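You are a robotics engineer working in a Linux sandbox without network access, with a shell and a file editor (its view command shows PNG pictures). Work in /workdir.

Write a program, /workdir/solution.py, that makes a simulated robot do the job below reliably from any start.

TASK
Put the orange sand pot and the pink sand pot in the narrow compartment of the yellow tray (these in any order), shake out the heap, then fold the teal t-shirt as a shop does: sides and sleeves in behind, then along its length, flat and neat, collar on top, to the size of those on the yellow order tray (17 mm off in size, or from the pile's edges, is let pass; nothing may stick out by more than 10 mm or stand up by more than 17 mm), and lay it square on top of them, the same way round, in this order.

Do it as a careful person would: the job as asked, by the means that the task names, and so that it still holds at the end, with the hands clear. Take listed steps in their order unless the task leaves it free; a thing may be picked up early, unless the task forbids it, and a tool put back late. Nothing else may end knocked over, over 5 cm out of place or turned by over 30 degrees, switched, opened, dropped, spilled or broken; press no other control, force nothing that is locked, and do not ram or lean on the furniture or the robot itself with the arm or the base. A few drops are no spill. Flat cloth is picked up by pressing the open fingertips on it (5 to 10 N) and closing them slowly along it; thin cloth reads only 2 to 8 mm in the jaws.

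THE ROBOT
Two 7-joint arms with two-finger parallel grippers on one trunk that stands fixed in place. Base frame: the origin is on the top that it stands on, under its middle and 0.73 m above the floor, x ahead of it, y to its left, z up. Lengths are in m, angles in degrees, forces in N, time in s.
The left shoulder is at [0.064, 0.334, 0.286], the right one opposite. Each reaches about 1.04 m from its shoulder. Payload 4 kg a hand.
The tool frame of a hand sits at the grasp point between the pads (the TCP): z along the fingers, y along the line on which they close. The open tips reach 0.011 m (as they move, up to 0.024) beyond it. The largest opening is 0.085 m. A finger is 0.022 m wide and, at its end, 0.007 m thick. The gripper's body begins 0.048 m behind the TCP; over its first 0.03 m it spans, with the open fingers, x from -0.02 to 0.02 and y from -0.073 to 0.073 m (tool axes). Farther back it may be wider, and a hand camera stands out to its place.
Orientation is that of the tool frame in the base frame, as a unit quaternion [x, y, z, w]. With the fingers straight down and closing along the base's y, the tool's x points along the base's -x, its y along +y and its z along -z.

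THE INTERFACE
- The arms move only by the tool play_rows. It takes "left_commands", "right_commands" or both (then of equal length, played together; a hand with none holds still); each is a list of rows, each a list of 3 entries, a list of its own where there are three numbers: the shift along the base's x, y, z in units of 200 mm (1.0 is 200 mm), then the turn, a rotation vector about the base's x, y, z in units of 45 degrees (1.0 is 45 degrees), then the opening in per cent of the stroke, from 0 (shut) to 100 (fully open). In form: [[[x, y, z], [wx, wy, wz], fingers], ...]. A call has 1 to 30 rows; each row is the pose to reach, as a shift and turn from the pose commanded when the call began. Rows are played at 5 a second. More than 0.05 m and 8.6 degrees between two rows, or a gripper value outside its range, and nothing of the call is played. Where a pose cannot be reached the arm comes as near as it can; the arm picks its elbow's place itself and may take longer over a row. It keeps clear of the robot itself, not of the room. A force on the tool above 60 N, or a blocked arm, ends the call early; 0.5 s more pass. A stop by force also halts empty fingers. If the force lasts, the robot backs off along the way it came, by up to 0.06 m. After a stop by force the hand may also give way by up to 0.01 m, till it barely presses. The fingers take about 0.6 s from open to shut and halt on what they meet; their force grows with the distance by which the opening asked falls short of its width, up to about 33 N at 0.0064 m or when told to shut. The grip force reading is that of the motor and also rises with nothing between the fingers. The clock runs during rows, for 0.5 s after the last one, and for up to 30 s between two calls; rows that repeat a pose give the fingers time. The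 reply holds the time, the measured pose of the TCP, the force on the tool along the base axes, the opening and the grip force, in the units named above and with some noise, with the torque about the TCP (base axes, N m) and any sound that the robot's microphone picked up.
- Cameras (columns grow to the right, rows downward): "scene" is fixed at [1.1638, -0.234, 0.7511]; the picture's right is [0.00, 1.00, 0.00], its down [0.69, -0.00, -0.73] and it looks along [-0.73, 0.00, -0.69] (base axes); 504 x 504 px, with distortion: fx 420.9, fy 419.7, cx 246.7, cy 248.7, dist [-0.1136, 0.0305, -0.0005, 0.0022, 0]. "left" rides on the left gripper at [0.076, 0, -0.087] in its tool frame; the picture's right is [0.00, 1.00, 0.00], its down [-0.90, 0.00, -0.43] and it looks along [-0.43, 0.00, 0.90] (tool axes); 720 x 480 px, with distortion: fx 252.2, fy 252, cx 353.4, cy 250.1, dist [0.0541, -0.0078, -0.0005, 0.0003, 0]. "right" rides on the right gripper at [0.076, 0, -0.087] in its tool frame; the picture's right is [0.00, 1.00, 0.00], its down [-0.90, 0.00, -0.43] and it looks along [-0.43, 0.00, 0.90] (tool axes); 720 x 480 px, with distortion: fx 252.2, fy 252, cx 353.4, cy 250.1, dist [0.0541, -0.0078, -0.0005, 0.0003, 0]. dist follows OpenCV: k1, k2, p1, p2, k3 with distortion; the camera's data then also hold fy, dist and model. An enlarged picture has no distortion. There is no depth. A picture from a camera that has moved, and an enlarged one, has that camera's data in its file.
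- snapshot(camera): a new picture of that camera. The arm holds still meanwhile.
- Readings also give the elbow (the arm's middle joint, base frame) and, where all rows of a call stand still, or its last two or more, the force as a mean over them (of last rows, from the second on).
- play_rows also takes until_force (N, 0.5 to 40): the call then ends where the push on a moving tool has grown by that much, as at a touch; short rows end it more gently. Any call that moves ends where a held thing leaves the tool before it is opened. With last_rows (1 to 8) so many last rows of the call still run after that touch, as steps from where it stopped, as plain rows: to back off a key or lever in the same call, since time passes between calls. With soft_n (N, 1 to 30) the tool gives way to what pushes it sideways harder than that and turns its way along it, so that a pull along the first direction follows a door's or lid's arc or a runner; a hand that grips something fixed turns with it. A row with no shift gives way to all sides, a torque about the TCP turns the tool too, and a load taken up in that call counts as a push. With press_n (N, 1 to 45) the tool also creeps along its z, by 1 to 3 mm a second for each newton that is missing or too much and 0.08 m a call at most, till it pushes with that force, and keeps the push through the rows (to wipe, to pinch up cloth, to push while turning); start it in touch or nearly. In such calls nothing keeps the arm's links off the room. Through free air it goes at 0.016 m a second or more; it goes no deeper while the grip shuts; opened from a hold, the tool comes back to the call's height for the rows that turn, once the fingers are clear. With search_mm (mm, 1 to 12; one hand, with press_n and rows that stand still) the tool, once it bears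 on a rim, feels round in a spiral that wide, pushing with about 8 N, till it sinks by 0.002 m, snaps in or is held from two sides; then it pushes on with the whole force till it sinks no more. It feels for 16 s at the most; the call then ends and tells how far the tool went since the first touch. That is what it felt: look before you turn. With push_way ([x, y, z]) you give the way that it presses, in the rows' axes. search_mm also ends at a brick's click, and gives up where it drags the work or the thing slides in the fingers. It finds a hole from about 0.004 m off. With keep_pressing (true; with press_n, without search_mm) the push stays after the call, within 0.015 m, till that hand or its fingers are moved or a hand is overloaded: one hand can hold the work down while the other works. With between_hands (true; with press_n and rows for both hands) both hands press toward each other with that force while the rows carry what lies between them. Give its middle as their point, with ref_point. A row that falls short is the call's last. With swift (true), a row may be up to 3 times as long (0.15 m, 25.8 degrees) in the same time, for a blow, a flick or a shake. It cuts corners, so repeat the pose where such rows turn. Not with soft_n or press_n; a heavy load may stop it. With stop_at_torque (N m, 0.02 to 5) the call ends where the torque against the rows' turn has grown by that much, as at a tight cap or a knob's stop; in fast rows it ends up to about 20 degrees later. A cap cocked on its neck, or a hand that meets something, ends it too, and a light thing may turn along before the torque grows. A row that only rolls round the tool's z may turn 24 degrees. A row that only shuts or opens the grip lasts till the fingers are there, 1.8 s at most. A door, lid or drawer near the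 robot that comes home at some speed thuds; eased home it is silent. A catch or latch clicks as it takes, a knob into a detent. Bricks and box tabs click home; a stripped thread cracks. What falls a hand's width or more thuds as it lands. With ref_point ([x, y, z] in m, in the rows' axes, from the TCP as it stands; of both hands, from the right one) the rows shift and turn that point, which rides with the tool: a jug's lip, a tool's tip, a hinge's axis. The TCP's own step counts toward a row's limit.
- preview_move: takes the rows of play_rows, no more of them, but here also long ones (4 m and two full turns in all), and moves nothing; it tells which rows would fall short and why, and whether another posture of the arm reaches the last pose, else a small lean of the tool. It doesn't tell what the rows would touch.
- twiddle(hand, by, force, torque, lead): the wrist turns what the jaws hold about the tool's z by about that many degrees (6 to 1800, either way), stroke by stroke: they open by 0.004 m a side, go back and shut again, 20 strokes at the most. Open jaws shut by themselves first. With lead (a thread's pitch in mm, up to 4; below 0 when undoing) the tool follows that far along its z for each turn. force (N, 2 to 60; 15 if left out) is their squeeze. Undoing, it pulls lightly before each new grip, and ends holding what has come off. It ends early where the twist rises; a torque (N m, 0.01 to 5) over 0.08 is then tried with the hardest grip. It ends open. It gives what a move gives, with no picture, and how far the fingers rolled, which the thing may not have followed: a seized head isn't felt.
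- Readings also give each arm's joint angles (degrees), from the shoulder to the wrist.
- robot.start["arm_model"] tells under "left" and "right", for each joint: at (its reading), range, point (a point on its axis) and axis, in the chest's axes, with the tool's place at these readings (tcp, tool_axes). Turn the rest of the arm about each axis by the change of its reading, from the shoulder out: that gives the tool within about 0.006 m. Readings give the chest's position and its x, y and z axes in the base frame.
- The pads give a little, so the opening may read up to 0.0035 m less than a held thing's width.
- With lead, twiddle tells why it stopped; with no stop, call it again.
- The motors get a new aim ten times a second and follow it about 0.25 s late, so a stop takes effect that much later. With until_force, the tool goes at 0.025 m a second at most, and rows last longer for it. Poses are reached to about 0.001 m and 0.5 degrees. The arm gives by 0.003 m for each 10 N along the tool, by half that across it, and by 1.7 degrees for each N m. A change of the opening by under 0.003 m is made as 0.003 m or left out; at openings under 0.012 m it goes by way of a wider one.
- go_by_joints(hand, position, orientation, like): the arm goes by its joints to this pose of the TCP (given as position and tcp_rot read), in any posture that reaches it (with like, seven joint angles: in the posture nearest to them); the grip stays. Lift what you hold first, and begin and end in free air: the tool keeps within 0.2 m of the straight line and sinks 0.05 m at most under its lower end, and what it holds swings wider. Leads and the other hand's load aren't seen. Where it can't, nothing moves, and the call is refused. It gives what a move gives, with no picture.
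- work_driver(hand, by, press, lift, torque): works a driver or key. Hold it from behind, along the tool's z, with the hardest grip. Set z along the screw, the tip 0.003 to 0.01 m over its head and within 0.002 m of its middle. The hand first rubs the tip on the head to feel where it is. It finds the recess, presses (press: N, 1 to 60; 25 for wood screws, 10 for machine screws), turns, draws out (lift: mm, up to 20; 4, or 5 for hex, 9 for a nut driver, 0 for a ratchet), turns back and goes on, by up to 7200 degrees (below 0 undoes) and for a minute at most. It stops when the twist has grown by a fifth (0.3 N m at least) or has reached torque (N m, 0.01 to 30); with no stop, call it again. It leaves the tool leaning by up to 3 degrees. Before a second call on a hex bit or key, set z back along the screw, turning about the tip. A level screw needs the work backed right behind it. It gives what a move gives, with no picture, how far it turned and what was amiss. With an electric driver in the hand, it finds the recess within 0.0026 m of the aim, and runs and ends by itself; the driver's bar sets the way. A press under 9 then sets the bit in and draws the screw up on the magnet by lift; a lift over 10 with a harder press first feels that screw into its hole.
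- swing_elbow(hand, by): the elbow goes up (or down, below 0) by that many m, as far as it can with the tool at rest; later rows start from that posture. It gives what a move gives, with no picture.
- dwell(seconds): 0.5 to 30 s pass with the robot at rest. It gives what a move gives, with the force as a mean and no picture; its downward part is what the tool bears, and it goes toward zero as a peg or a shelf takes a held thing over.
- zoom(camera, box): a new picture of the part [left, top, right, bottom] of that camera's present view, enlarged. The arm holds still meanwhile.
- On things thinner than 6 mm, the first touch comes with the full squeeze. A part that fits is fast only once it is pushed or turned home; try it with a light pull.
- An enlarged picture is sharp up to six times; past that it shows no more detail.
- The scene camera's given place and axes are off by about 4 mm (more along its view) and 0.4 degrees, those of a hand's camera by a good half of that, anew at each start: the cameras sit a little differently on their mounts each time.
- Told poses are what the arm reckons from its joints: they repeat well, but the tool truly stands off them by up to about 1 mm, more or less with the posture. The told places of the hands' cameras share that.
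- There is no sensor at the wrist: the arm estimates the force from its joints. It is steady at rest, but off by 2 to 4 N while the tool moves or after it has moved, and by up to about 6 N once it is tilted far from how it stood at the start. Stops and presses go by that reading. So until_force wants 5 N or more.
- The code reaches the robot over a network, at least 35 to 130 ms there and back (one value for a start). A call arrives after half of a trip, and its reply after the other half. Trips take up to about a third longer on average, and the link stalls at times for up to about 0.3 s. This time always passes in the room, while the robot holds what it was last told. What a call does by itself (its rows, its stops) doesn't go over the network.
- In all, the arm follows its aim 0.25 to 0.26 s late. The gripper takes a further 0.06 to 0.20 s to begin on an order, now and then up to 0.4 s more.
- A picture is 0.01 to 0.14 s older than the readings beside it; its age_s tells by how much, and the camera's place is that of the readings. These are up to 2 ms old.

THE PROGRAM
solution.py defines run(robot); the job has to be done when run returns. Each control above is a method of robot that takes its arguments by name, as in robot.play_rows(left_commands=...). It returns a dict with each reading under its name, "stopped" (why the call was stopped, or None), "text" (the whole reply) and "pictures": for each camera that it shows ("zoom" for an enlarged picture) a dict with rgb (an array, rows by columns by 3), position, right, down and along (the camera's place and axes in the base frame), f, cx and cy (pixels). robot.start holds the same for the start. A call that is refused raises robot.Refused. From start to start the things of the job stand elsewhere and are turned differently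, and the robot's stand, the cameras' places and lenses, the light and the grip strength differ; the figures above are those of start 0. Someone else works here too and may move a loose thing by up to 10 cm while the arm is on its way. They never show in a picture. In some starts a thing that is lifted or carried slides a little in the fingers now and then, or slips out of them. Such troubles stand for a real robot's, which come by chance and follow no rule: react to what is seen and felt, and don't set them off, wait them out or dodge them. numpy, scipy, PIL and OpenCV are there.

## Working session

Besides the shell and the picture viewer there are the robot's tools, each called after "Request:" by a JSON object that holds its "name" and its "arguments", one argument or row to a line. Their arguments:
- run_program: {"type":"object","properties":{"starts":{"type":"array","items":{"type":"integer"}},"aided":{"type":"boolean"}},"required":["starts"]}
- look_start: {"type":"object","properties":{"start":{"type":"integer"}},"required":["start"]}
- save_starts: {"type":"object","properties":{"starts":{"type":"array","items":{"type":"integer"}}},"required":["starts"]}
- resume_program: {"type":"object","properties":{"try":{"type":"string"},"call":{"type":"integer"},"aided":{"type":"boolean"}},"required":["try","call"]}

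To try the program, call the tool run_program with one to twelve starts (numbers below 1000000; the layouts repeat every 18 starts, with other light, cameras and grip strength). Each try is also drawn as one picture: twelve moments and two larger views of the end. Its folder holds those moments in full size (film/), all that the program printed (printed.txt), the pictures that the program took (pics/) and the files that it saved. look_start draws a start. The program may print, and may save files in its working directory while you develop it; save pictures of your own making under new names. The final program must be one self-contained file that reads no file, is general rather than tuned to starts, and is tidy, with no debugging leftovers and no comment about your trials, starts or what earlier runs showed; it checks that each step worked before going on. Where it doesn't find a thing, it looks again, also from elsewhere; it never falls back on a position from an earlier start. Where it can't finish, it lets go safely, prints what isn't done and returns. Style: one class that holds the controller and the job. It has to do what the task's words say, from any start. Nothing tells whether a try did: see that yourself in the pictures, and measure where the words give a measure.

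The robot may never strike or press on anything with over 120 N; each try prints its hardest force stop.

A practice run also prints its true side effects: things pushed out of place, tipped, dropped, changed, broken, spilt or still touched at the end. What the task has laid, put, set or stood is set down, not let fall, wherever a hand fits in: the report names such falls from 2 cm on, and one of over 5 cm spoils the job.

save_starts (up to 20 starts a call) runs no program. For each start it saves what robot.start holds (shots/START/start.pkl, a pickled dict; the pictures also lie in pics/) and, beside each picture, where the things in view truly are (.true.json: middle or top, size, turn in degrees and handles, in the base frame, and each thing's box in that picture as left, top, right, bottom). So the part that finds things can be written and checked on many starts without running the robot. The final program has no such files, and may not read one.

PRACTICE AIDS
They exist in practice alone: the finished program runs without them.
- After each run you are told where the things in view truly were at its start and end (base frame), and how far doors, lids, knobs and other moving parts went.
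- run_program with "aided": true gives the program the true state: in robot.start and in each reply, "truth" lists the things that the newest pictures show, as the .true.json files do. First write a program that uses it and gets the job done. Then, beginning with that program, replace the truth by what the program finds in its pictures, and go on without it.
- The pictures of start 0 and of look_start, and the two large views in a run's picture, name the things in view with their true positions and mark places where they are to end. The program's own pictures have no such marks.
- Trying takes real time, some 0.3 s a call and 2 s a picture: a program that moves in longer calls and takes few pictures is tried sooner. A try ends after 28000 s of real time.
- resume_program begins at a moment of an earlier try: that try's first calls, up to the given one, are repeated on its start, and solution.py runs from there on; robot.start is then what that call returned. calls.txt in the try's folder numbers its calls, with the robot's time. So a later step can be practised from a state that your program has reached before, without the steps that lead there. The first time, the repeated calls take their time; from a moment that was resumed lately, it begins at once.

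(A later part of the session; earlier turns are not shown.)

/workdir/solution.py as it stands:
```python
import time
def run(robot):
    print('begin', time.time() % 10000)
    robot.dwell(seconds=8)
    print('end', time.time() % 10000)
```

```bash
cd /workdir/dev; cat tray.py fold1.py
```

```text
    # ---------------------------------------------------------------- tray and pots

    def blueness(self, view):
        """Blue over red as a multiple of the table's, which fills most of the first view."""
        seen = view.sum(-1) > 10
        ratio = view[..., 2] / (view[..., 0] + 1)
        self.wood = self.wood or np.median(ratio[seen])
        return np.where(seen, ratio / self.wood, 1)

    @staticmethod
    def box(points, way):
        """Middle and size of the box round some points, along a way and across it."""
        local = points / way
        low, high = (complex(f(local.real), f(local.imag)) for f in (np.min, np.max))
        return (low + high) / 2 * way, high - low + CELL * (0.5 + 0.5j)

    def tray_in(self, picture):
        """The tray and the pile on it, if a picture shows all of both."""
        view = self.top_view(picture, TRAY_RIM)
        tray = self.largest((self.blueness(view) < 0.72).astype(np.uint8))
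        top = self.teal(self.top_view(picture, PILE_EDGE)) & cv2.dilate(tray, disc(3))
        pile = self.largest(top)
        if pile.sum() * CELL ** 2 < 0.02 or (cv2.dilate(tray, disc(1)) & (view.sum(-1) <= 10)).any():
            return None
        corners = places(cv2.boxPoints(cv2.minAreaRect(cv2.findNonZero(tray))))
        way = unit(max(corners[1:3] - corners[:2], key=abs))
        middle, size = self.box(places(cv2.findNonZero(tray)), way)
        at, extent = self.box(places(cv2.findNonZero(pile)), way)
        way *= np.sign(((at - middle) / way).real)
        printed = places(cv2.findNonZero(pile & (1 - top))).mean()
        return (SimpleNamespace(at=middle, way=way, size=size, narrow=middle - way * (size.real / 2 - NARROW_FROM_END)),
                SimpleNamespace(at=at, size=extent, top=PILE_TOP, collar=way * np.sign(((at - printed) / way).real)))

    def lids_in(self, picture):
        """Where a picture shows the white lids of upright pots."""
        view = self.top_view(picture, POT)
        blue = self.blueness(view)
        white = cv2.morphologyEx(((blue > 1.22) & (blue < 1.85)).astype(np.uint8), cv2.MORPH_OPEN, disc(3))
        lids = []
        for contour in cv2.findContours(white, cv2.RETR_LIST, cv2.CHAIN_APPROX_NONE)[0]:
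            middle, radius = cv2.minEnclosingCircle(contour)
            if 0.85 < 2 * radius * CELL / POT < 1.25 and cv2.contourArea(contour) > 0.8 * np.pi * radius ** 2:
                lids.append(places(contour).mean())
        return lids

    def see_tray(self):
        """Find the tray and the pile, looking again from elsewhere if need be. Gives the picture."""
        for at in (self.tray.at - 0.05 if self.tray else 0.69 - 0.16j, 0.6 - 0.2j, 0.72 - 0.02j, 0.55 + 0.1j):
            picture = self.look('right', at, 0.40, 10)
            found = self.tray_in(picture)
            if found:
                self.tray, self.pile = found
                return picture
        raise Failed('the yellow tray with its pile is nowhere to be seen')

    def stowed(self, lid):
        local = (lid - self.tray.narrow) / self.tray.way
        return abs(local.real) < NARROW_FROM_END - 0.02 and abs(local.imag) < self.tray.size.imag / 2 - 0.015

    def put_pots(self):
        for attempt in range(7):
            lids = self.lids_in(self.see_tray())
            stowed = [lid for lid in lids if self.stowed(lid)]
            if len(stowed) == 2:
                return
            loose = [lid for lid in lids if not self.stowed(lid)]
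            for at in (0.48 - 0.2j, 0.45 + 0.1j):
                loose = loose or [lid for lid in self.lids_in(self.look('right', at)) if not self.stowed(lid)]
            if not loose:
                raise Failed('a sand pot is nowhere to be seen')
            inward = 1j * self.tray.way * np.sign((1j * self.tray.way).real)
            mouth = self.tray.narrow - inward * (self.tray.size.imag / 2 + POT)
            slot = self.tray.narrow + inward * 0.045 * (-1 if any(((lid - self.tray.narrow) / inward).real > 0 for lid in stowed) else 1)
            if self.take_pot(min(loose, key=lambda lid: abs(lid - mouth)), inward):
                self.set_pot(mouth, slot, inward)
        raise Failed('the sand pots are not both in the narrow compartment')

    def take_pot(self, at, closing):
        yaw = degrees(closing) + 90
        for attempt in range(3):
            self.move({'right': dict(at=at, z=0.12, yaw=yaw, grip=100)}, rest=1)
            lids = sorted(self.lids_in(self.picture('right')), key=lambda lid: abs(lid - at))
            if not lids or self.stowed(lids[0]):
                return False
            moved, at = abs(lids[0] - at), lids[0]
            if moved < 0.012:
                break
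        if any(abs(lid - at) < 0.11 and abs(((lid - at) / closing).imag) < 0.04 for lid in lids[1:]):
            yaw += 90
        self.move({'right': dict(at=at, z=POT + 0.015, yaw=yaw, grip=90)})
        if self.move({'right': dict(at=at, z=0.011)}, until_force=15):
            self.move({'right': dict(grip=0)})
            if abs(self.now['right_finger_gap'] - POT) < 0.006:
                return True
        self.move({'right': dict(grip=90)})
        self.move({'right': dict(z=0.12)})
        return False

    def set_pot(self, mouth, slot, along):
        """Carry the pot just clear of the rim into the compartment, and set it down."""
        grasp = self.pose('right')[1].real
        self.move({'right': dict(z=grasp + 0.006)}, {'right': dict(at=mouth, z=grasp + 0.008, yaw=degrees(along) + 90)},
                  {'right': dict(z=grasp + TRAY_RIM + 0.009)}, step=0.03)
        if self.now['right_finger_gap'] > POT / 2:
            self.move({'right': dict(at=slot)}, step=0.03)
        if self.now['right_finger_gap'] > POT / 2:
            self.move({'right': dict(z=grasp + TRAY_FLOOR - 0.001)}, until_force=15)
        self.move({'right': dict(grip=72)})
        self.move({'right': dict(z=0.12)})

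    # ---------------------------------------------------------------- folding

    def end_of(self, shirt, origin, way):
        """How far the cloth reaches from origin along way."""
        local = (shirt.points - origin) / way
        near = local.real[np.abs(local.imag) < 0.006]
        return near.max() if len(near) else 0.0

    def tuck(self, shirt, fit, side, half, slip, zigzag=False):
        down = np.exp(1j * fit[2])
        out = 1j * down * side
        middle = self.unfolded(fit, LENGTH / 2) + out * (half - 0.012)
        ends = [middle + way * (self.end_of(shirt, middle, way) - inset) + 0.012 * out for way, inset in ((-down, 0.024), (down, 0.02))]
        far = 'left' if out.imag > 0 else 'right'
        hands = (far, OTHER[far]) if ends[0].real > ends[1].real else (OTHER[far], far)
        spots = {hand: dict(at=at, yaw=(degrees(out) + 180) % 180 + 90, inward=way) for hand, at, way in zip(hands, ends, (down, -down))}
        if not self.pinch(spots):
            return False
        def leg(inside, z, tilt=0):
            return {hand: dict(at=spot['at'] - out * inside - spot['inward'] * self.V['taut'] / 2, z=z,
                               lean=-out * tilt * (hand == far)) for hand, spot in spots.items()}
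        tilt = self.V['tilt']
        if zigzag:
            width = 2 * half - 0.004 - RIDGE
            self.move(leg(0.02, 0.05), leg(0.16, 0.36), rest=1)
            self.state('hung')
            self.move(leg(0.22, 0.33), leg(0.33, 0.25), leg(0.40, width + 0.01), leg(0.34, width), leg(0.34 - width + 0.065, 0.05, tilt / 2),
                      leg(0.34 - width + 0.012, 0.035, tilt), leg(0.34 - width, 0.01, tilt), step=0.035)
        else:
            self.move(leg(0.02, 0.04), leg(0.19, 0.175), rest=1)
            self.state('hung')
            self.move(leg(0.075, 0.052, tilt / 2), leg(RIDGE + 0.01 - slip, 0.036, tilt), leg(RIDGE - slip, 0.009, tilt), step=0.03)
        self.state('tucked')
        self.release(*SIDE)
        return True

    def fold_sides(self, shirt, fit):
        half = self.pile.size.imag / 2
        first = int(np.sign(np.cos(fit[2])))
        if self.V['fold'] == 'Z':
            self.tuck(shirt, fit, first, half, 0, zigzag=True)
            return
        roll = self.V['roll']
        self.tuck(shirt, fit, first, half - roll / 2, 0.05)
        shirt = self.survey('side1')
        fit = self.refit(shirt, fit, first)
        self.tuck(shirt, fit, -first, half, roll)

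    def refit(self, shirt, fit, folded):
        """The fit of the shirt after one side has gone under."""
        down = np.exp(1j * fit[2])
        best = None
        small = shirt.mask
        def score(q):
            n = 1j * np.exp(1j * q[2]) * folded
            drawn = self.silhouette([q[0], q[1], q[2], np.angle(n), q[3], q[0], q[1]], small.shape, CELL)
            return cv2.countNonZero(drawn & small) / cv2.countNonZero(drawn | small)
        q = np.array([fit[0], fit[1] + 0.03, fit[2], 0.09]); best = score(q)
        ways = [np.array(w) for w in ([1, 0, 0, 0], [0, 1, 0, 0], [0, 0, 4, 0], [0, 0, 0, 1], [0, 1, 0, -1])]
        for step in (0.015, 0.006, 0.002):
            before = 0
            while best > before:
                before = best
                for w in ways:
                    for t in (q + step * w, q - step * w):
                        s = score(t)
                        if s > best: q, best = t, s
        self.log('refit', best, q)
        return q[:3]

    def fold_onto_pile(self, shirt, fit):
        down = np.exp(1j * fit[2])
        local = (shirt.points - shirt.points.mean()) / down
        rows = np.arange(-0.1, 0.15, 0.01)
        edges = np.array([[f(local.imag[np.abs(local.real - d) < 0.005]) for f in (np.min, np.max)] for d in rows])
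        slope, offset = np.polyfit(rows, edges.mean(1), 1)
        origin = shirt.points.mean() + 1j * down * offset
        down *= unit(1 + 1j * slope)
        local = (shirt.points - origin) / down
        top, bottom = local.real.min(), local.real.max()
        length = self.pile.size.real
        crease = max(top + length, (top + bottom) / 2 + 0.005)
        band = local.imag[np.abs(local.real - crease) < 0.01]
        self.log('strip', bottom - top, 'widths', np.round(edges[::4, 1] - edges[::4, 0], 3), 'crease', crease - top)
        middle = origin + down * complex(crease, (band.min() + band.max()) / 2)
        span = band.max() - band.min() - 0.036
        axis = 1j * down * np.sign(down.real)
        turn = self.pile.collar / -down
        if degrees(turn) > 0:
            yaws = {'left': degrees(axis), 'right': degrees(axis)}
        else:
            yaws = {'left': degrees(axis) + 180, 'right': degrees(axis) + 180}
        apart = self.V['apart']
        spots = {hand: dict(at=middle + side * axis * span / 2, yaw=yaws[hand], lean=-side * axis * apart, inward=-side * axis)
                 for hand, side in SIDE.items()}
        if not self.pinch(spots, 0.004):
            return False
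        span += 0.004
        hang = crease - top - RIDGE
        level = self.pile.top
        leans = {hand: spot['lean'] for hand, spot in spots.items()}
        legs = [self.pair(middle - down * 0.01, axis * span, 0.05, yaw=yaws, lean=leans),
                self.pair(middle - down * 0.07, axis * span, hang + 0.03, yaw=yaws, lean=leans)]
        way = -self.pile.collar
        slip = self.V['slip']
        end = self.pile.at + way * (length / 2 - RIDGE)
        touch = end - way * (hang + slip)
        yaws = {hand: yaw + degrees(turn) for hand, yaw in yaws.items()}
        leans = {hand: lean * turn for hand, lean in leans.items()}
        halfway = {hand: lean / np.sqrt(turn) for hand, lean in leans.items()}
        leans['right'] += 24 * self.pile.collar
        leans['left'] += self.V['lx'] * (degrees(turn) > 0)
        half = self.swing(0.47 + 0.02j, axis * span * np.sqrt(turn), level + hang + 0.05, {h: y - degrees(turn) / 2 for h, y in yaws.items()},
                          halfway, start=legs[-1])
        axis *= turn * span
        self.move(*legs, *half, *self.swing(touch - way * 0.03, axis, level + hang + 0.035, yaws, leans, start=half[-1]), rest=2)
        self.state('over pile')
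        self.side_view(self.pile.at, 0.15, 0.22)
        legs = [self.pair(touch + way * (on + slip * min(1, 3 * on / hang)), axis, level + 0.012 + z, lean=leans) for on, z in self.laying_curve(hang)]
        self.move(*legs, self.pair(end, axis, level + 0.014, lean=leans), step=0.03)
        self.state('laid')
        self.side_view(self.pile.at, 0.06, 0.17)
        self.release(*SIDE)
        return True
```

```bash
cd /workdir/dev; cat devx.py real.py dry.py ids.py mock.py t5.py
```

```text
import time, json
class Dev(Job):
    def __init__(self, robot):
        super().__init__(robot)
        self.t0 = time.time(); self.file = open('log.txt', 'w'); self.n = 0
        self.truth = robot.start.get('truth')
    def log(self, *a):
        print(f'[{self.now["t"]:.1f} {time.time()-self.t0:.0f}s]', *a, file=self.file, flush=True)
    def say(self, *a):
        self.log(*a); print(*a, flush=True)
    def fmt(self, h):
        p = self.pose(h)
        return f"{h[0]} ({p[0].real:.3f},{p[0].imag:.3f},{p[1].real:.4f}) yaw {p[2].real:.0f} lean ({p[3].real:.0f},{p[3].imag:.0f}) gap {self.now[h+'_finger_gap']} F {self.now[h+'_wrist_force']} q {[round(a) for a in self.now[h+'_joint angles']]} el {np.round(self.now[h+'_elbow'],2).tolist()}"
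    def state(self, tag):
        for h in SIDE: self.log(' ', tag, self.fmt(h))
    def move(self, *legs, **kw):
        ok = super().move(*legs, **kw)
        hands = [h for h in SIDE if any(h in l for l in legs)]
        if not ok and 'press_n' not in kw or self.now['stopped']:
            self.log('!! SHORT', self.now['stopped'], {h: {k: np.round(v, 3) for k, v in legs[-1].get(h, {}).items()} for h in hands}, self.now['text'][:300].replace('\n', ' '))
        for h in hands: self.log('    ', 'press' if 'press_n' in kw else 'move', self.fmt(h))
        return ok
    def thing(self, name):
        for x in self.truth or []:
            if x['name'] == name: return x
    def picture(self, hand):
        c = self.robot.start['pictures'][hand]
        real = self.robot
        class Spy:
            start = real.start
            def zoom(s, **k):
                r = real.zoom(**k); self.truth = r.get('truth'); return r
        self.robot = Spy()
        try: p = super().picture(hand)
        finally: self.robot = real
        t = self.thing('teal t-shirt')
        if t: self.log('truth', {k: t[k] for k in ('own_corners', 'neck', 'lies_open', 'top_z')})
        return p
    def save(self, tag, view, crop=True):
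        self.n += 1
        im = np.clip(view, 0, 255).astype(np.uint8)
        if crop: im = im[45:345, 70:430]
        im = np.ascontiguousarray(im[:, :, ::-1]); cv2.putText(im, tag, (3, 14), 0, 0.45, (255, 255, 255), 1)
        cv2.imwrite(f'v{self.n:02d}.png', im)
    def note(self, shirt, flatness, flat, score, folded):
        t = self.thing('teal t-shirt') or {}
        self.log('fit', round(flatness, 3), np.round(flat, 3), round(score, 3), np.round(folded, 3), 'face', shirt.face_up)
        im = shirt.view.copy()
        s = self.silhouette(flat if flatness > max(0.75, score - 0.05) else folded, MAP_SHAPE, CELL)
        if score > 0.7: cv2.drawContours(im, cv2.findContours(s, 0, 1)[0], -1, (255, 0, 0), 1)
        self.save(f"{flatness:.2f} {score:.2f} open {t.get('lies_open')} top {t.get('top_z')}", im)
    def tip_spot(self, shirt, tip):
        spot = super().tip_spot(shirt, tip)
        im = shirt.view.copy(); cv2.circle(im, tuple(cells(spot['at']).astype(int).tolist()), 4, (255, 0, 0), -1)
        self.save('tip', im)
        return spot
    def hang_and_lay(self, spots, span, edge):
        self.log('pass', edge, [np.round(s['at'], 3) for s in spots], span)
        super().hang_and_lay(spots, span, edge)
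    def print_faces_ahead(self):
        r = super().print_faces_ahead(); self.log('print ahead', r)
        self.save(f'hang {r}', self.hanging, False)
        return r
    def survey(self, tag):
        self.look('right', 0.36 - 0.06j, 0.40)
        shirt = self.see_shirt(at=0.36 + 0.04j)
        t = self.thing('teal t-shirt') or {}
        self.save(f"{tag} open {t.get('lies_open')} top {t.get('top_z')}", shirt.view)
        return shirt
    def side_view(self, at, z, r):
        p = self.robot.start['pictures']['scene']
        d = np.array([at.real, at.imag, z]) - p['position']; k = d @ p['along']
        u = p['cx'] + p['f'] * (d @ p['right']) / k; v = p['cy'] + p['f'] * (d @ p['down']) / k; r = p['f'] * r / k
        self.robot.zoom(camera='scene', box=[int(max(0, u - r)), int(max(0, v - r)), int(min(504, u + r)), int(min(504, v + r))])
    def final(self, tag):
        self.look('right', self.pile.at - 0.06j, 0.30, 12)
        p = self.look('right', self.pile.at + 0.03j, 0.30, 12)
        t = self.thing('teal t-shirt') or {}
        self.say(tag, t)
        im = self.top_view(p, 0.055)
        c = np.array([1 + 1j, 1 - 1j, -1 - 1j, -1 + 1j]); z = self.pile.size / 2
        cv2.polylines(im, [np.round(cells(self.pile.at + self.pile.collar * (c.real * z.real + 1j * c.imag * z.imag))).astype(np.int32)], True, (255, 0, 0))
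        self.save(f"{tag} top {t.get('top_z')}", cv2.resize(im[300:450, 110:290], None, fx=2, fy=2), False)
        self.side_view(self.pile.at, 0.06, 0.17)
    def pat(self):
        legs = []
        for a in (-0.095, 0.085):
            for b in (-0.07, 0.07):
                at = self.pile.at + self.pile.collar * complex(a, b)
                legs += [{'right': dict(at=at, z=0.125, yaw=degrees(self.pile.collar) + 90, grip=0)}, {'right': dict(z=0.064)}, {'right': dict(z=0.125)}]
        self.move(*legs)
    def true_pile(self):
        N = [t for t in self.robot.start['truth'] if t['name'].startswith('narrow')][0]
        v = 1j * np.exp(1j * np.radians(N['yaw']))
        self.pile = SimpleNamespace(at=complex(*N['top'][:2]) + 0.178 * v, collar=v, size=0.229 + 0.189j, top=0.046)
        self.near = 0.135

class Dry(Dev):
    def holds(self, *hands): return all(self.grip[h] < 1 for h in hands)
    def move(self, *legs, **kw):
        kw.pop('press_n', None)
        legs = [{h: (dict(w, z=max(np.real(w['z']), self.floor)) if isinstance(w, dict) and 'z' in w else w) for h, w in l.items()} for l in legs]
        return super().move(*legs, **kw)
    def fake(self, mask, face=True):
        view = np.full(MAP_SHAPE + (3,), 100, np.float32); view[mask > 0] = (50, 120, 118)
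        return SimpleNamespace(view=view, mask=mask, seen=np.ones_like(mask), points=places(cv2.findNonZero(mask)), face_up=face)
    def see_shirt(self, hand='right', at=0.36 + 0j):
        self.look(hand, at)
        return self.queue.pop(0)
    def print_faces_ahead(self): return self.faces.pop(0)
    def script(self, k):
        Z = lambda: np.zeros(MAP_SHAPE, np.uint8)
        heap = self.fake(self.paint(Z(), np.array([.35 - .11j, .28 - .06j, .135 - .23j, .184 - .26j, .3 - .22j]), 1))
        bundle = lambda s: self.fake(self.paint(Z(), np.array([.37 + .27j * s, .43, .39 - .22j * s, .33 - .1j * s]), 1))
        m = 1 if k % 2 else -1
        ss = self.fake(self.silhouette([.355, 0, 0, np.pi, 0, .25, 0], MAP_SHAPE, CELL))
        A, B = 0.128 - 0.235j * m, 0.42 + 0.145j * m
        r = unit(1j / (B - A)); r *= np.sign(((0 - A) * r).real); c = 0.255 + (LENGTH / 2 - (A + B) / 2) * r
        d = self.fake(self.silhouette([c.real, c.imag, np.angle(r), np.pi, 0, .255, 0], MAP_SHAPE, CELL))
        flat = lambda P, y=0: self.fake(self.silhouette([.355, y, np.pi if P else 0], MAP_SHAPE, CELL))
        self.queue = [heap, bundle(1)] + ([bundle(-1)] if self.V['trails'] == 2 else [])
        P = k % 4 < 2
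        self.faces = [k % 3 == 0]
        if k % 6 < 3:
            self.queue += [d, flat(not self.faces[0])]; self.faces.append(P)
        else:
            self.queue += [ss, flat(self.faces[0])]; self.faces.append(not P)
        self.queue.append(flat(P, -0.02))
        strip = self.fake(self.paint(Z(), np.array([.137 - .08j, .137 + .11j, .572 + .11j, .572 - .08j]), 1))
        one = self.fake(self.silhouette([.355, 0.03, np.pi if P else 0, np.pi / 2, 0.09, .355, 0.03], MAP_SHAPE, CELL))
        self.queue += [strip] if self.V['fold'] == 'Z' else [one, strip]

def variant(me):
    return dict(rounds=5, passes=2, trails=1 + (me % 4 == 3), across=[0.105, 0.13][me % 2], perp=me % 6 in (1, 5),
                fold='Z' if me % 4 == 1 else 'T', roll=[0, 0, 0.03, 0.0][me % 4], taut=0.008, tilt=[0, 30, 30][me % 3], apart=6, lx=[10, 22][me % 2], slip=0.02)

def run(robot):
    import traceback
    s = Dev(robot)
    me = IDS[tuple(s.thing('orange sand pot')['centre'][:2])]
    s.V = variant(me); s.log(me, s.V); s.near = 0.135
    try:
        s.ready('right', 180); s.ready('left', 90)
        s.put_pots(); s.log('POTS DONE', s.tray, s.pile)
        shirt, fit = s.spread(); s.log('SPREAD DONE')
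        s.fold_sides(shirt, fit); s.log('SIDES DONE')
        s.see_tray()
        shirt = s.survey('sides')
        s.fold_onto_pile(shirt, fit); s.log('PILE DONE')
        s.final('laid')
        s.pat()
        s.final('patted')
    except Exception:
        s.say(traceback.format_exc()[-600:])
    s.say('done')

def run(robot, floor=0.125):
    s = Dry(robot); s.floor = floor
    me = IDS[tuple(s.thing('orange sand pot')['centre'][:2])]
    s.V = variant(me); s.log(me, s.V)
    s.true_pile(); s.script(me)
    s.ready('right',180); s.ready('left',90)
    s.look('right', 0.69 - 0.16j, 0.40, 10)
    s.look('right', s.pile.at, 0.26, 12)
    for n in ('orange', 'pink'):
        c = [t for t in robot.start['truth'] if t['name'].startswith(n)][0]['centre']
        s.move({'right': dict(at=complex(*c[:2]), z=0.13, yaw=90 if n == 'pink' else 180, grip=100)}); s.picture('right')
    shirt, fit = s.spread()
    s.fold_sides(shirt, fit)
    shirt = s.survey('sides')
    s.fold_onto_pile(shirt, fit)
    s.say('done')
IDS = {(0.52, -0.274): 0, (0.499, -0.229): 1, (0.507, -0.277): 2, (0.491, -0.239): 3, (0.517, -0.236): 4, (0.506, -0.22): 5, (0.518, -0.224): 6, (0.5, -0.242): 7, (0.523, -0.281): 8, (0.502, -0.249): 9, (0.504, -0.277): 10, (0.512, -0.262): 11, (0.513, -0.247): 12, (0.496, -0.266): 13, (0.5, -0.237): 14, (0.496, -0.276): 15, (0.5, -0.282): 16, (0.522, -0.239): 17}
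import numpy as np, pickle, json
from scipy.spatial.transform import Rotation as Rot
class Refused(Exception): pass
SH = {'left': np.array([0.064, 0.334, 0.286]), 'right': np.array([0.064, -0.334, 0.286])}
def margins(h, p, r):
    z = r.apply([0, 0, 1]); w = p - 0.3095 * z - SH[h]; d = np.linalg.norm(w)
    if not 0.15 < d < 0.733: return d, 180, 0, w + SH[h], SH[h]
    u = w / d; up = np.array([0, 0, 1.0]) - u * u[2]; up /= np.linalg.norm(up)
    a = (0.421 ** 2 - 0.314 ** 2 + d * d) / (2 * d); e = a * u + np.sqrt(0.421 ** 2 - a * a) * up
    f = w - e; n = np.cross(up, u); x = r.apply([1, 0, 0])
    ref = -np.cross(n, z); q7 = np.degrees(np.arctan2(x @ np.cross(z, ref), x @ ref))
    return d, np.degrees(np.arccos(f @ z / 0.314)), q7, w + SH[h], e + SH[h]
def balls(h, p, r):
    d, q6, q7, w, e = margins(h, p, r)
    B = [(SH[h] + (e - SH[h]) * t, 0.05) for t in np.linspace(0, 1, 8)] + [(e + (w - e) * t, 0.045) for t in np.linspace(0, 1, 8)]
    B += [(p + r.apply([0, 0, -k]), 0.043) for k in np.linspace(0.09, 0.3, 7)] + [(p + r.apply([0.076, 0, -0.087]), 0.022), (p + r.apply([0.05, 0, -0.17]), 0.03)]
    B += [(p + r.apply([0, k, -0.06]), 0.02) for k in (-0.045, 0, 0.045)] + [(SH[h] * [1, 1, k], 0.05) for k in (0.1, 0.4, 0.7)]
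    return np.array([b[0] for b in B]), np.array([b[1] for b in B])
class Mock:
    Refused = Refused
    def __init__(s, i):
        s.start = pickle.load(open(f'/workdir/shots/{i}/start.pkl', 'rb'))
        s.start['truth'] = json.load(open(f'/workdir/shots/{i}/pics/000_scene.true.json'))['things']
        s.st = dict(s.start); s.n = 0
    def reply(s):
        s.n += 1
        return dict(s.st, stopped=None)
    def go_by_joints(s, hand, position, orientation, like=None):
        s.st[hand + '_position'] = position; s.st[hand + '_tcp_rot'] = orientation; return s.reply()
    def play_rows(s, left_commands=None, right_commands=None, **kw):
        import traceback
        who = [f.name for f in traceback.extract_stack() if f.name not in ('move', 'play_rows', '<module>', 'run')][-2:]
        tr = {}; warn = {}
        if left_commands and right_commands: assert len(left_commands) == len(right_commands)
        for h, rows in (('left', left_commands), ('right', right_commands)):
            if not rows: continue
            assert 1 <= len(rows) <= 30
            json.dumps(rows)
            p0 = np.array(s.st[h + '_position']); r0 = Rot.from_quat(s.st[h + '_tcp_rot']); pp, rr = p0, r0
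            m = 3 if kw.get('swift') else 1
            tr[h] = []
            for d, w, g in rows:
                p = p0 + 0.2 * np.array(d); r = Rot.from_rotvec(np.radians(45 * np.array(w))) * r0
                assert np.linalg.norm(p - pp) <= 0.05 * m and np.degrees((r * rr.inv()).magnitude()) <= 8.6 * m and 0 <= g <= 100, (h, p - pp, np.degrees((r * rr.inv()).magnitude()))
                pp, rr = p, r; tr[h].append((p, r))
                dd, q6, q7, w, e = margins(h, p, r)
                if not (0.247 < dd < 0.728 and q6 < 114): warn['reach' + h] = (p.round(3), round(dd, 3), round(q6))
                if abs(q7) > 168: warn['q7' + h] = (p.round(3), round(q7))
                if h == 'left' and max(e[1], w[1]) > 0.40: warn['wall'] = (p.round(3), e.round(2), w.round(2))
            s.st[h + '_position'] = pp.tolist(); s.st[h + '_tcp_rot'] = rr.as_quat().tolist(); s.st[h + '_finger_gap'] = max(0.004, g * 0.00085)
            n = len(rows)
        worst = 0.025
        for k in range(n):
            (a, ra), (b, rb) = [balls(h, *(tr[h][k] if h in tr else (np.array(s.st[h + '_position']), Rot.from_quat(s.st[h + '_tcp_rot'])))) for h in ('left', 'right')]
            D = np.linalg.norm(a[:, None] - b, axis=-1) - ra[:, None] - rb
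            if D.min() < worst: worst = D.min(); warn['arms'] = (round(float(worst), 3), tuple(int(v) for v in np.unravel_index(D.argmin(), D.shape)), a[16].round(2), b[16].round(2))
        if warn: print('  !!', s.n, who, warn)
        s.st['t'] += 0.2 * n + 0.6
        return s.reply()
    def snapshot(s, camera): return s.reply()
    def dwell(s, seconds): return s.reply()
    def zoom(s, camera, box):
        r = s.reply(); r['pictures'] = {'zoom': s.start['pictures'][camera]}; return r
import sys,os; sys.path[:0]=['/workdir','/workdir/dev']; os.chdir('/workdir/tmp')
import solution as S, mock
for i in map(int,sys.argv[1:]):
    print('=====',i); m=mock.Mock(i); S.run(m,0.0); print(m.st['t'],m.n); os.system('grep -E "] pass|SHORT|strip|refit" log.txt | cut -c1-200')
```

```bash
cd /workdir; ls; ls tries 2>/dev/null | head -50; cat dev/vm.py dev/o2.py dev/t6.py dev/tt.py
```

```text
dev
pics
runs
shots
solution.py
start0
tmp
import sys,glob,cv2,numpy as np
run=sys.argv[1]; ks=sys.argv[2].split(','); H=int(sys.argv[3]) if len(sys.argv)>3 else 200
skip=sys.argv[4] if len(sys.argv)>4 else ''
W=1900; rows=[]
for k in ks:
    fs=sorted(glob.glob(f'/workdir/runs/{run}_start{k}/v*.png'))
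    if skip: fs=eval('fs['+skip+']')
    ims=[]
    for f in fs:
        im=cv2.imread(f); im=cv2.resize(im,(int(im.shape[1]*H/im.shape[0]),H),interpolation=cv2.INTER_AREA)
        cv2.putText(im,f'{k}:{f[-6:-4]}',(3,H-4),0,0.45,(0,255,255),1); ims.append(im)
    cur=[]
    for im in ims:
        if sum(i.shape[1] for i in cur)+im.shape[1]>W: rows.append(np.hstack(cur)); cur=[]
        cur.append(im)
    if cur: rows.append(np.hstack(cur))
W=max(r.shape[1] for r in rows)
cv2.imwrite('/tmp/m.png',np.vstack([np.pad(r,((0,2),(0,W-r.shape[1]),(0,0))) for r in rows]))
import geo,numpy as np,sys,glob,cv2
# args: cols xr0 xr1 yr0 yr1 res z run:call ...
c=int(sys.argv[1]); a=list(map(float,sys.argv[2:8])); xr,yr,res,z=a[:2],a[2:4],a[4],a[5]
ims=[]
for it in sys.argv[8:]:
    r,i=it.split(':'); fs=sorted(glob.glob(f'/workdir/runs/{r}/pics/*zoom.png'))
    p=geo.load_pic(fs[int(i)]); im=geo.ortho(p,z,xr,yr,res).astype(float)
    im=np.clip(im*min(2,235/np.percentile(im,99.5)),0,255).astype(np.uint8)
    im=geo.grid(im,xr,yr,res,0.05 if res<0.0009 else 0.1); cv2.putText(im,it,(40,im.shape[0]-6),0,0.5,(255,255,255),1); ims.append(im)
while len(ims)%c: ims.append(ims[0]*0)
geo.save('/tmp/m.png',np.vstack([np.hstack(ims[i:i+c]) for i in range(0,len(ims),c)]))
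import sys,os,glob; sys.path[:0]=['/workdir','/workdir/dev']; os.chdir('/workdir/tmp')
import solution as S, mock, numpy as np
from geo import load_pic
for i in map(int,sys.argv[1:]):
    m=mock.Mock(i); fs=sorted(glob.glob(f'/workdir/runs/007_start{i}/pics/*zoom.png'))
    q=[load_pic(fs[k]) for k in (0,2,0,2,0,2,0,2,0,2,0,2,0,2,0,2)]
    def zoom(camera,box):
        r=m.reply(); r['pictures']={'zoom':q.pop(0)}; return r
    m.zoom=zoom
    pr=m.play_rows
    def play(**k):
        r=pr(**k)
        if r['right_finger_gap']<0.01: r['right_finger_gap']=m.st['right_finger_gap']=0.043
        return r
    m.play_rows=play
    s=S.Dev(m); s.ready('right',180); s.ready('left',90)
    try: s.put_pots()
    except S.Failed as e: print(e)
    s.final('x'); s.pat()
    os.system('head -14 log.txt | cut -c1-110')
import sys,glob,json,pickle,numpy as np,cv2
from geo import load_pic
exec(open('main.py').read()+open('tray.py').read())
TRAY_RIM,PILE_TOP,NARROW_FROM_END,POT=0.016,0.044,0.045,0.044
class R: start={}
for k in range(12):
    j=Job(R); j.wood=None
    T={t['name']:t for t in pickle.load(open(f'../shots/{k}/start.pkl','rb')).get('truth') or json.load(open(glob.glob(f'../shots/{k}/pics/*scene.true.json')[0]))['things']}
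    fs=sorted(glob.glob(f'../runs/007_start{k}/pics/*zoom.png'))
    N=T['narrow compartment of the yellow tray']; n=complex(*N['top'][:2]); v=1j*np.exp(1j*np.radians(N['yaw']))
    pots=[complex(*T[x+' sand pot']['centre'][:2]) for x in ('orange','pink')]
    for i in range(4):
        p=load_pic(fs[i]); s=''
        if i<2:
            r=j.tray_in(p)
            if r:
                t,q=r
                s=f'narrow {np.round((t.narrow-n)/v*1000,1)} yaw {degrees(t.way/v):.1f} size {np.round(t.size,3)} pile {np.round((q.at-n)/v,4)} {np.round(q.size,3)} collar {degrees(q.collar/v):.0f}'
        print(k,i,s,[np.round(min((l-x for x in pots),key=abs)*1000,1) for l in j.lids_in(p)])
```

View /workdir/start0/pics/000_scene.png

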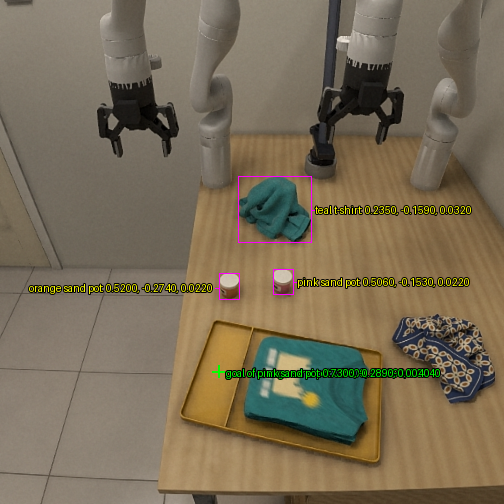

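```bash
cd /workdir/dev; python3 vm.py 008 0,1,4,5 170; cat ../runs/008_start1/log.txt | grep -v "^\[.*\]      " | cut -c1-220 | head -60
```

```text
[0.0 0s] 1 {'rounds': 5, 'passes': 2, 'trails': 1, 'across': 0.13, 'perp': True, 'fold': 'Z', 'roll': 0, 'taut': 0.008, 'tilt': 30, 'apart': 6, 'lx': 22, 'slip': 0.02}
[13.8 39s] truth {'own_corners': [[0.239, -0.238, 0.001], [0.23, -0.166, 0.001], [0.333, -0.11, 0.001], [0.158, -0.214, 0.001]], 'neck': [0.257, -0.075, 0.005], 'lies_open': 0.2, 'top_z': 0.111}
[17.4 48s] truth {'own_corners': [[0.239, -0.238, 0.001], [0.23, -0.166, 0.001], [0.333, -0.11, 0.001], [0.158, -0.214, 0.001]], 'neck': [0.257, -0.075, 0.005], 'lies_open': 0.2, 'top_z': 0.111}
[36.0 98s] truth {'own_corners': [[0.239, -0.238, 0.001], [0.23, -0.166, 0.001], [0.333, -0.11, 0.001], [0.158, -0.214, 0.001]], 'neck': [0.257, -0.075, 0.005], 'lies_open': 0.2, 'top_z': 0.111}
[39.6 105s] truth {'own_corners': [[0.239, -0.238, 0.001], [0.23, -0.166, 0.001], [0.333, -0.11, 0.001], [0.158, -0.214, 0.001]], 'neck': [0.257, -0.075, 0.005], 'lies_open': 0.2, 'top_z': 0.111}
[56.0 149s] truth {'own_corners': [[0.239, -0.238, 0.001], [0.23, -0.166, 0.001], [0.333, -0.11, 0.001], [0.158, -0.214, 0.001]], 'neck': [0.257, -0.075, 0.005], 'lies_open': 0.2, 'top_z': 0.111}
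[56.0 149s] POTS DONE namespace(at=np.complex128(0.715279565358762-0.16643784606686401j), way=np.complex128(0.12189123551114459+0.9925434633808254j), size=(0.36054451621688116+0.23092182719791932j), narrow=np.complex128(
[58.0 157s] truth {'own_corners': [[0.239, -0.238, 0.001], [0.23, -0.166, 0.001], [0.333, -0.11, 0.001], [0.158, -0.214, 0.001]], 'neck': [0.257, -0.075, 0.005], 'lies_open': 0.2, 'top_z': 0.111}
[58.0 157s] fit 0.314 [ 0.095 -0.13   3.816] 0.578 [ 0.152 -0.284  0.437 -1.155  0.009  0.284 -0.216] face False
[86.7 862s] truth {'own_corners': [[0.405, -0.063, 0.002], [0.401, 0.036, 0.035], [0.377, 0.274, 0.01], [0.338, -0.106, 0.012]], 'neck': [0.408, 0.081, 0.029], 'lies_open': 0.3, 'top_z': 0.042}
[117.5 1782s] truth {'own_corners': [[0.545, -0.115, 0.006], [0.511, 0.208, 0.008], [0.278, 0.18, 0.014], [0.271, -0.214, 0.007]], 'neck': [0.395, 0.014, 0.01], 'lies_open': 0.65, 'top_z': 0.033}
[117.5 1783s] fit 0.641 [0.367 0.033 4.822] 0.936 [ 0.308  0.023  0.104  3.142 -0.013  0.233  0.016] face False
[117.5 1783s] pass hem [np.complex128(0.493+0.189j), np.complex128(0.523-0.097j)] 0.2820588745030697
[140.5 2274s] print ahead False
[152.8 2614s] truth {'own_corners': [[0.569, -0.159, 0.002], [0.552, 0.094, 0.002], [0.3, 0.155, 0.003], [0.255, -0.177, 0.001]], 'neck': [0.157, 0.0, 0.002], 'lies_open': 0.87, 'top_z': 0.03}
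[152.8 2615s] fit 0.877 [ 0.357 -0.011  6.219] 0.904 [ 3.570e-01 -4.000e-03  6.199e+00  1.428e+00 -8.000e-03  4.130e-01
  1.630e-01] face True
[152.8 2615s] pass shoulders [np.complex128(0.21+0.117j), np.complex128(0.192-0.122j)] 0.24522687161617676
[176.1 3071s] print ahead True
[188.0 3412s] truth {'own_corners': [[0.56, -0.16, 0.011], [0.554, 0.142, 0.007], [0.238, 0.154, 0.004], [0.227, -0.178, 0.001]], 'neck': [0.146, -0.012, 0.002], 'lies_open': 0.91, 'top_z': 0.038}
[188.0 3413s] fit 0.907 [ 0.341 -0.011  0.005] 0.927 [ 0.342 -0.018  0.045 -1.574  0.03   0.426 -0.185] face True
[188.0 3413s] SPREAD DONE
[210.5 3789s]   hung l (0.538,-0.077,0.3557) yaw 180 lean (6,-5) gap 0.0036 F [1.2, -2.1, -1.4] q [40, 42, -1, 32, 0, 98, -41] el [0.28, 0.15, 0.6]
[210.5 3789s]   hung r (0.170,-0.080,0.3563) yaw 180 lean (-0,0) gap 0.0032 F [0.4, 0.7, -0.5] q [51, -6, -13, 98, -1, 87, -64] el [0.04, -0.37, 0.71]
[215.5 3954s]   tucked l (0.541,-0.095,0.0102) yaw 180 lean (-0,-30) gap 0.0036 F [-0.1, 0.3, -1.3] q [14, 57, -24, 84, -14, 28, -15] el [0.4, 0.25, 0.52]
[215.5 3954s]   tucked r (0.171,-0.098,0.0103) yaw 180 lean (0,-0) gap 0.0032 F [1.8, -0.2, 0.8] q [64, 29, -1, 141, 4, 10, -68] el [0.16, -0.15, 0.65]
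[218.0 3996s] SIDES DONE
[220.9 4004s] truth {'own_corners': [[0.568, -0.252, 0.002], [0.562, -0.133, 0.004], [0.23, -0.212, 0.009], [0.238, -0.146, 0.001]], 'neck': [0.147, -0.181, 0.002], 'lies_open': 0.56, 'top_z': 0.026}
[222.9 4008s] truth {'own_corners': [[0.568, -0.252, 0.002], [0.562, -0.133, 0.004], [0.23, -0.212, 0.009], [0.238, -0.146, 0.001]], 'neck': [0.147, -0.181, 0.002], 'lies_open': 0.56, 'top_z': 0.026}
[224.3 4012s] truth {'own_corners': [[0.568, -0.252, 0.002], [0.562, -0.133, 0.004], [0.23, -0.212, 0.009], [0.238, -0.146, 0.001]], 'neck': [0.147, -0.181, 0.002], 'lies_open': 0.56, 'top_z': 0.026}
[224.3 4012s] strip 0.43820511989133515 widths [0.192 0.19  0.194 0.198 0.198 0.2   0.202] crease 0.22410255994566758
[249.3 4340s]   over pile l (0.821,0.027,0.2833) yaw 173 lean (28,-13) gap 0.002 F [-0.8, -1.9, -1.5] q [17, 54, -14, 31, 12, 65, -18] el [0.38, 0.23, 0.54]
[249.3 4340s]   over pile r (0.659,0.046,0.2846) yaw 173 lean (9,23) gap 0.0036 F [2.3, -1.6, -1.4] q [21, 43, -8, 48, -12, 70, -31] el [0.33, -0.23, 0.59]
[253.2 4463s]   laid l (0.791,-0.229,0.0606) yaw 173 lean (29,-26) gap 0.002 F [-0.4, 0.3, -0.9] q [33, 76, -15, 29, 13, 37, -32] el [0.41, 0.11, 0.39]
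[253.2 4463s]   laid r (0.628,-0.209,0.0607) yaw 173 lean (9,24) gap 0.0036 F [3.0, 1.2, -0.1] q [-11, 46, -16, 90, -20, 38, 8] el [0.36, -0.4, 0.58]
[255.7 4526s] PILE DONE
[259.4 4535s] truth {'own_corners': [[0.633, -0.029, 0.048], [0.818, -0.115, 0.016], [0.835, -0.092, 0.017], [0.701, -0.074, 0.052]], 'neck': [0.728, -0.015, 0.047], 'lies_open': 0.36, 'top_z': 0.081}
[260.8 4539s] truth {'own_corners': [[0.633, -0.029, 0.048], [0.818, -0.115, 0.016], [0.835, -0.092, 0.017], [0.701, -0.074, 0.052]], 'neck': [0.728, -0.015, 0.047], 'lies_open': 0.36, 'top_z': 0.081}
[260.8 4539s] laid {'name': 'teal t-shirt', 'centre': [0.728, -0.134, 0.053], 'corners': [[0.827, -0.035, 0.043], [0.622, -0.029, 0.05], [0.612, -0.215, 0.05], [0.818, -0.234, 0.049]], 'top_z': 0.081, 'own_corners': [[0.
[270.7 4592s] truth {'own_corners': [[0.633, -0.029, 0.048], [0.818, -0.115, 0.016], [0.835, -0.092, 0.017], [0.7, -0.074, 0.052]], 'neck': [0.728, -0.015, 0.047], 'lies_open': 0.36, 'top_z': 0.081}
[272.1 4596s] truth {'own_corners': [[0.633, -0.029, 0.048], [0.818, -0.115, 0.016], [0.835, -0.092, 0.017], [0.7, -0.074, 0.052]], 'neck': [0.728, -0.015, 0.047], 'lies_open': 0.36, 'top_z': 0.081}
[272.1 4596s] patted {'name': 'teal t-shirt', 'centre': [0.728, -0.134, 0.053], 'corners': [[0.827, -0.035, 0.043], [0.621, -0.029, 0.05], [0.612, -0.216, 0.05], [0.818, -0.234, 0.049]], 'top_z': 0.081, 'own_corners': [[
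[272.1 4598s] done
```

View /tmp/m.png

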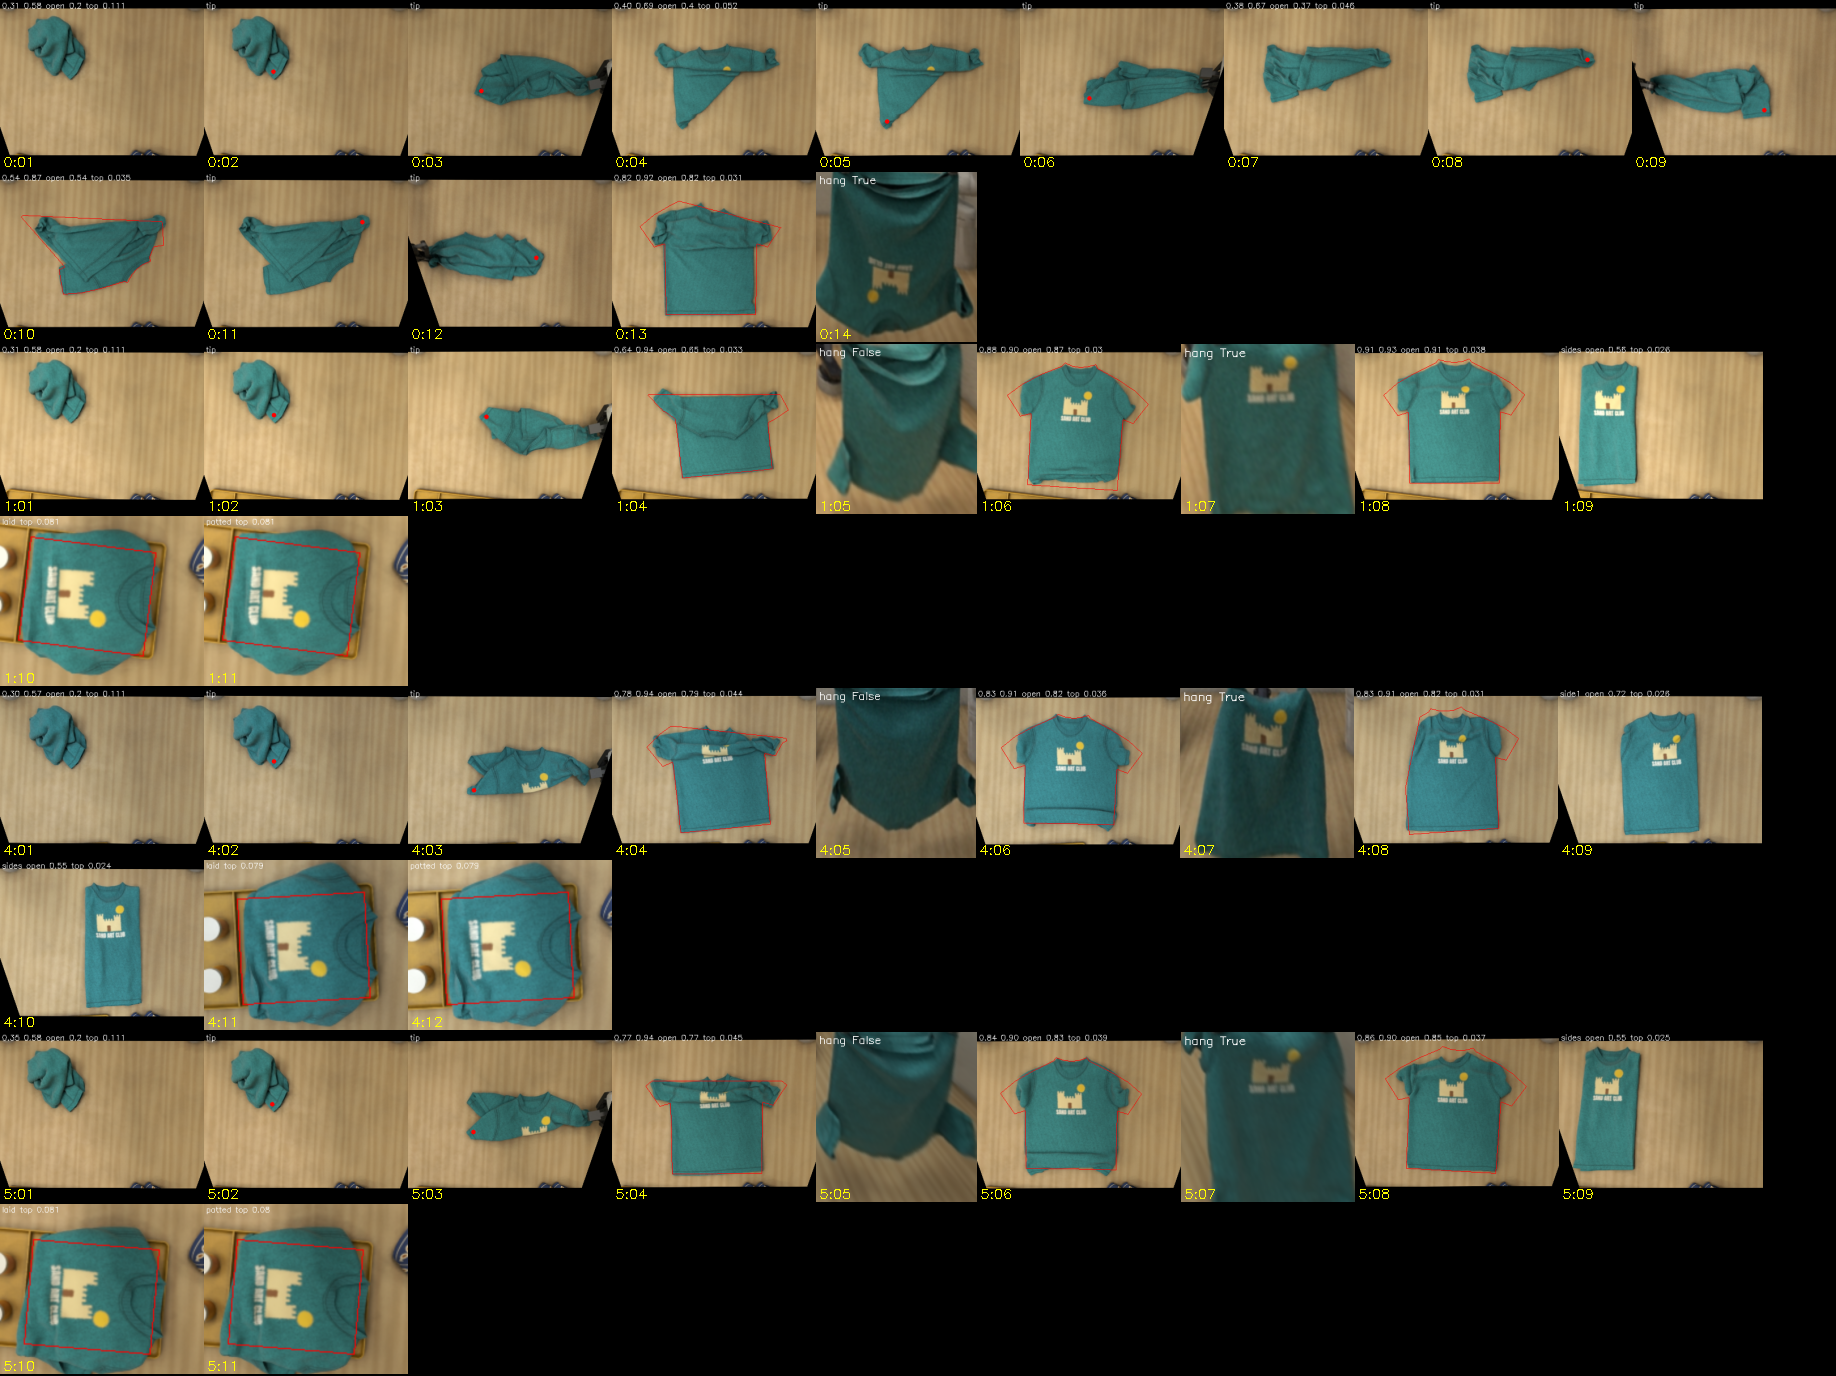

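```bash
cd /workdir/dev; python3 vm.py 008 2,3,7,9,10 150
```

```text
(no output)
```

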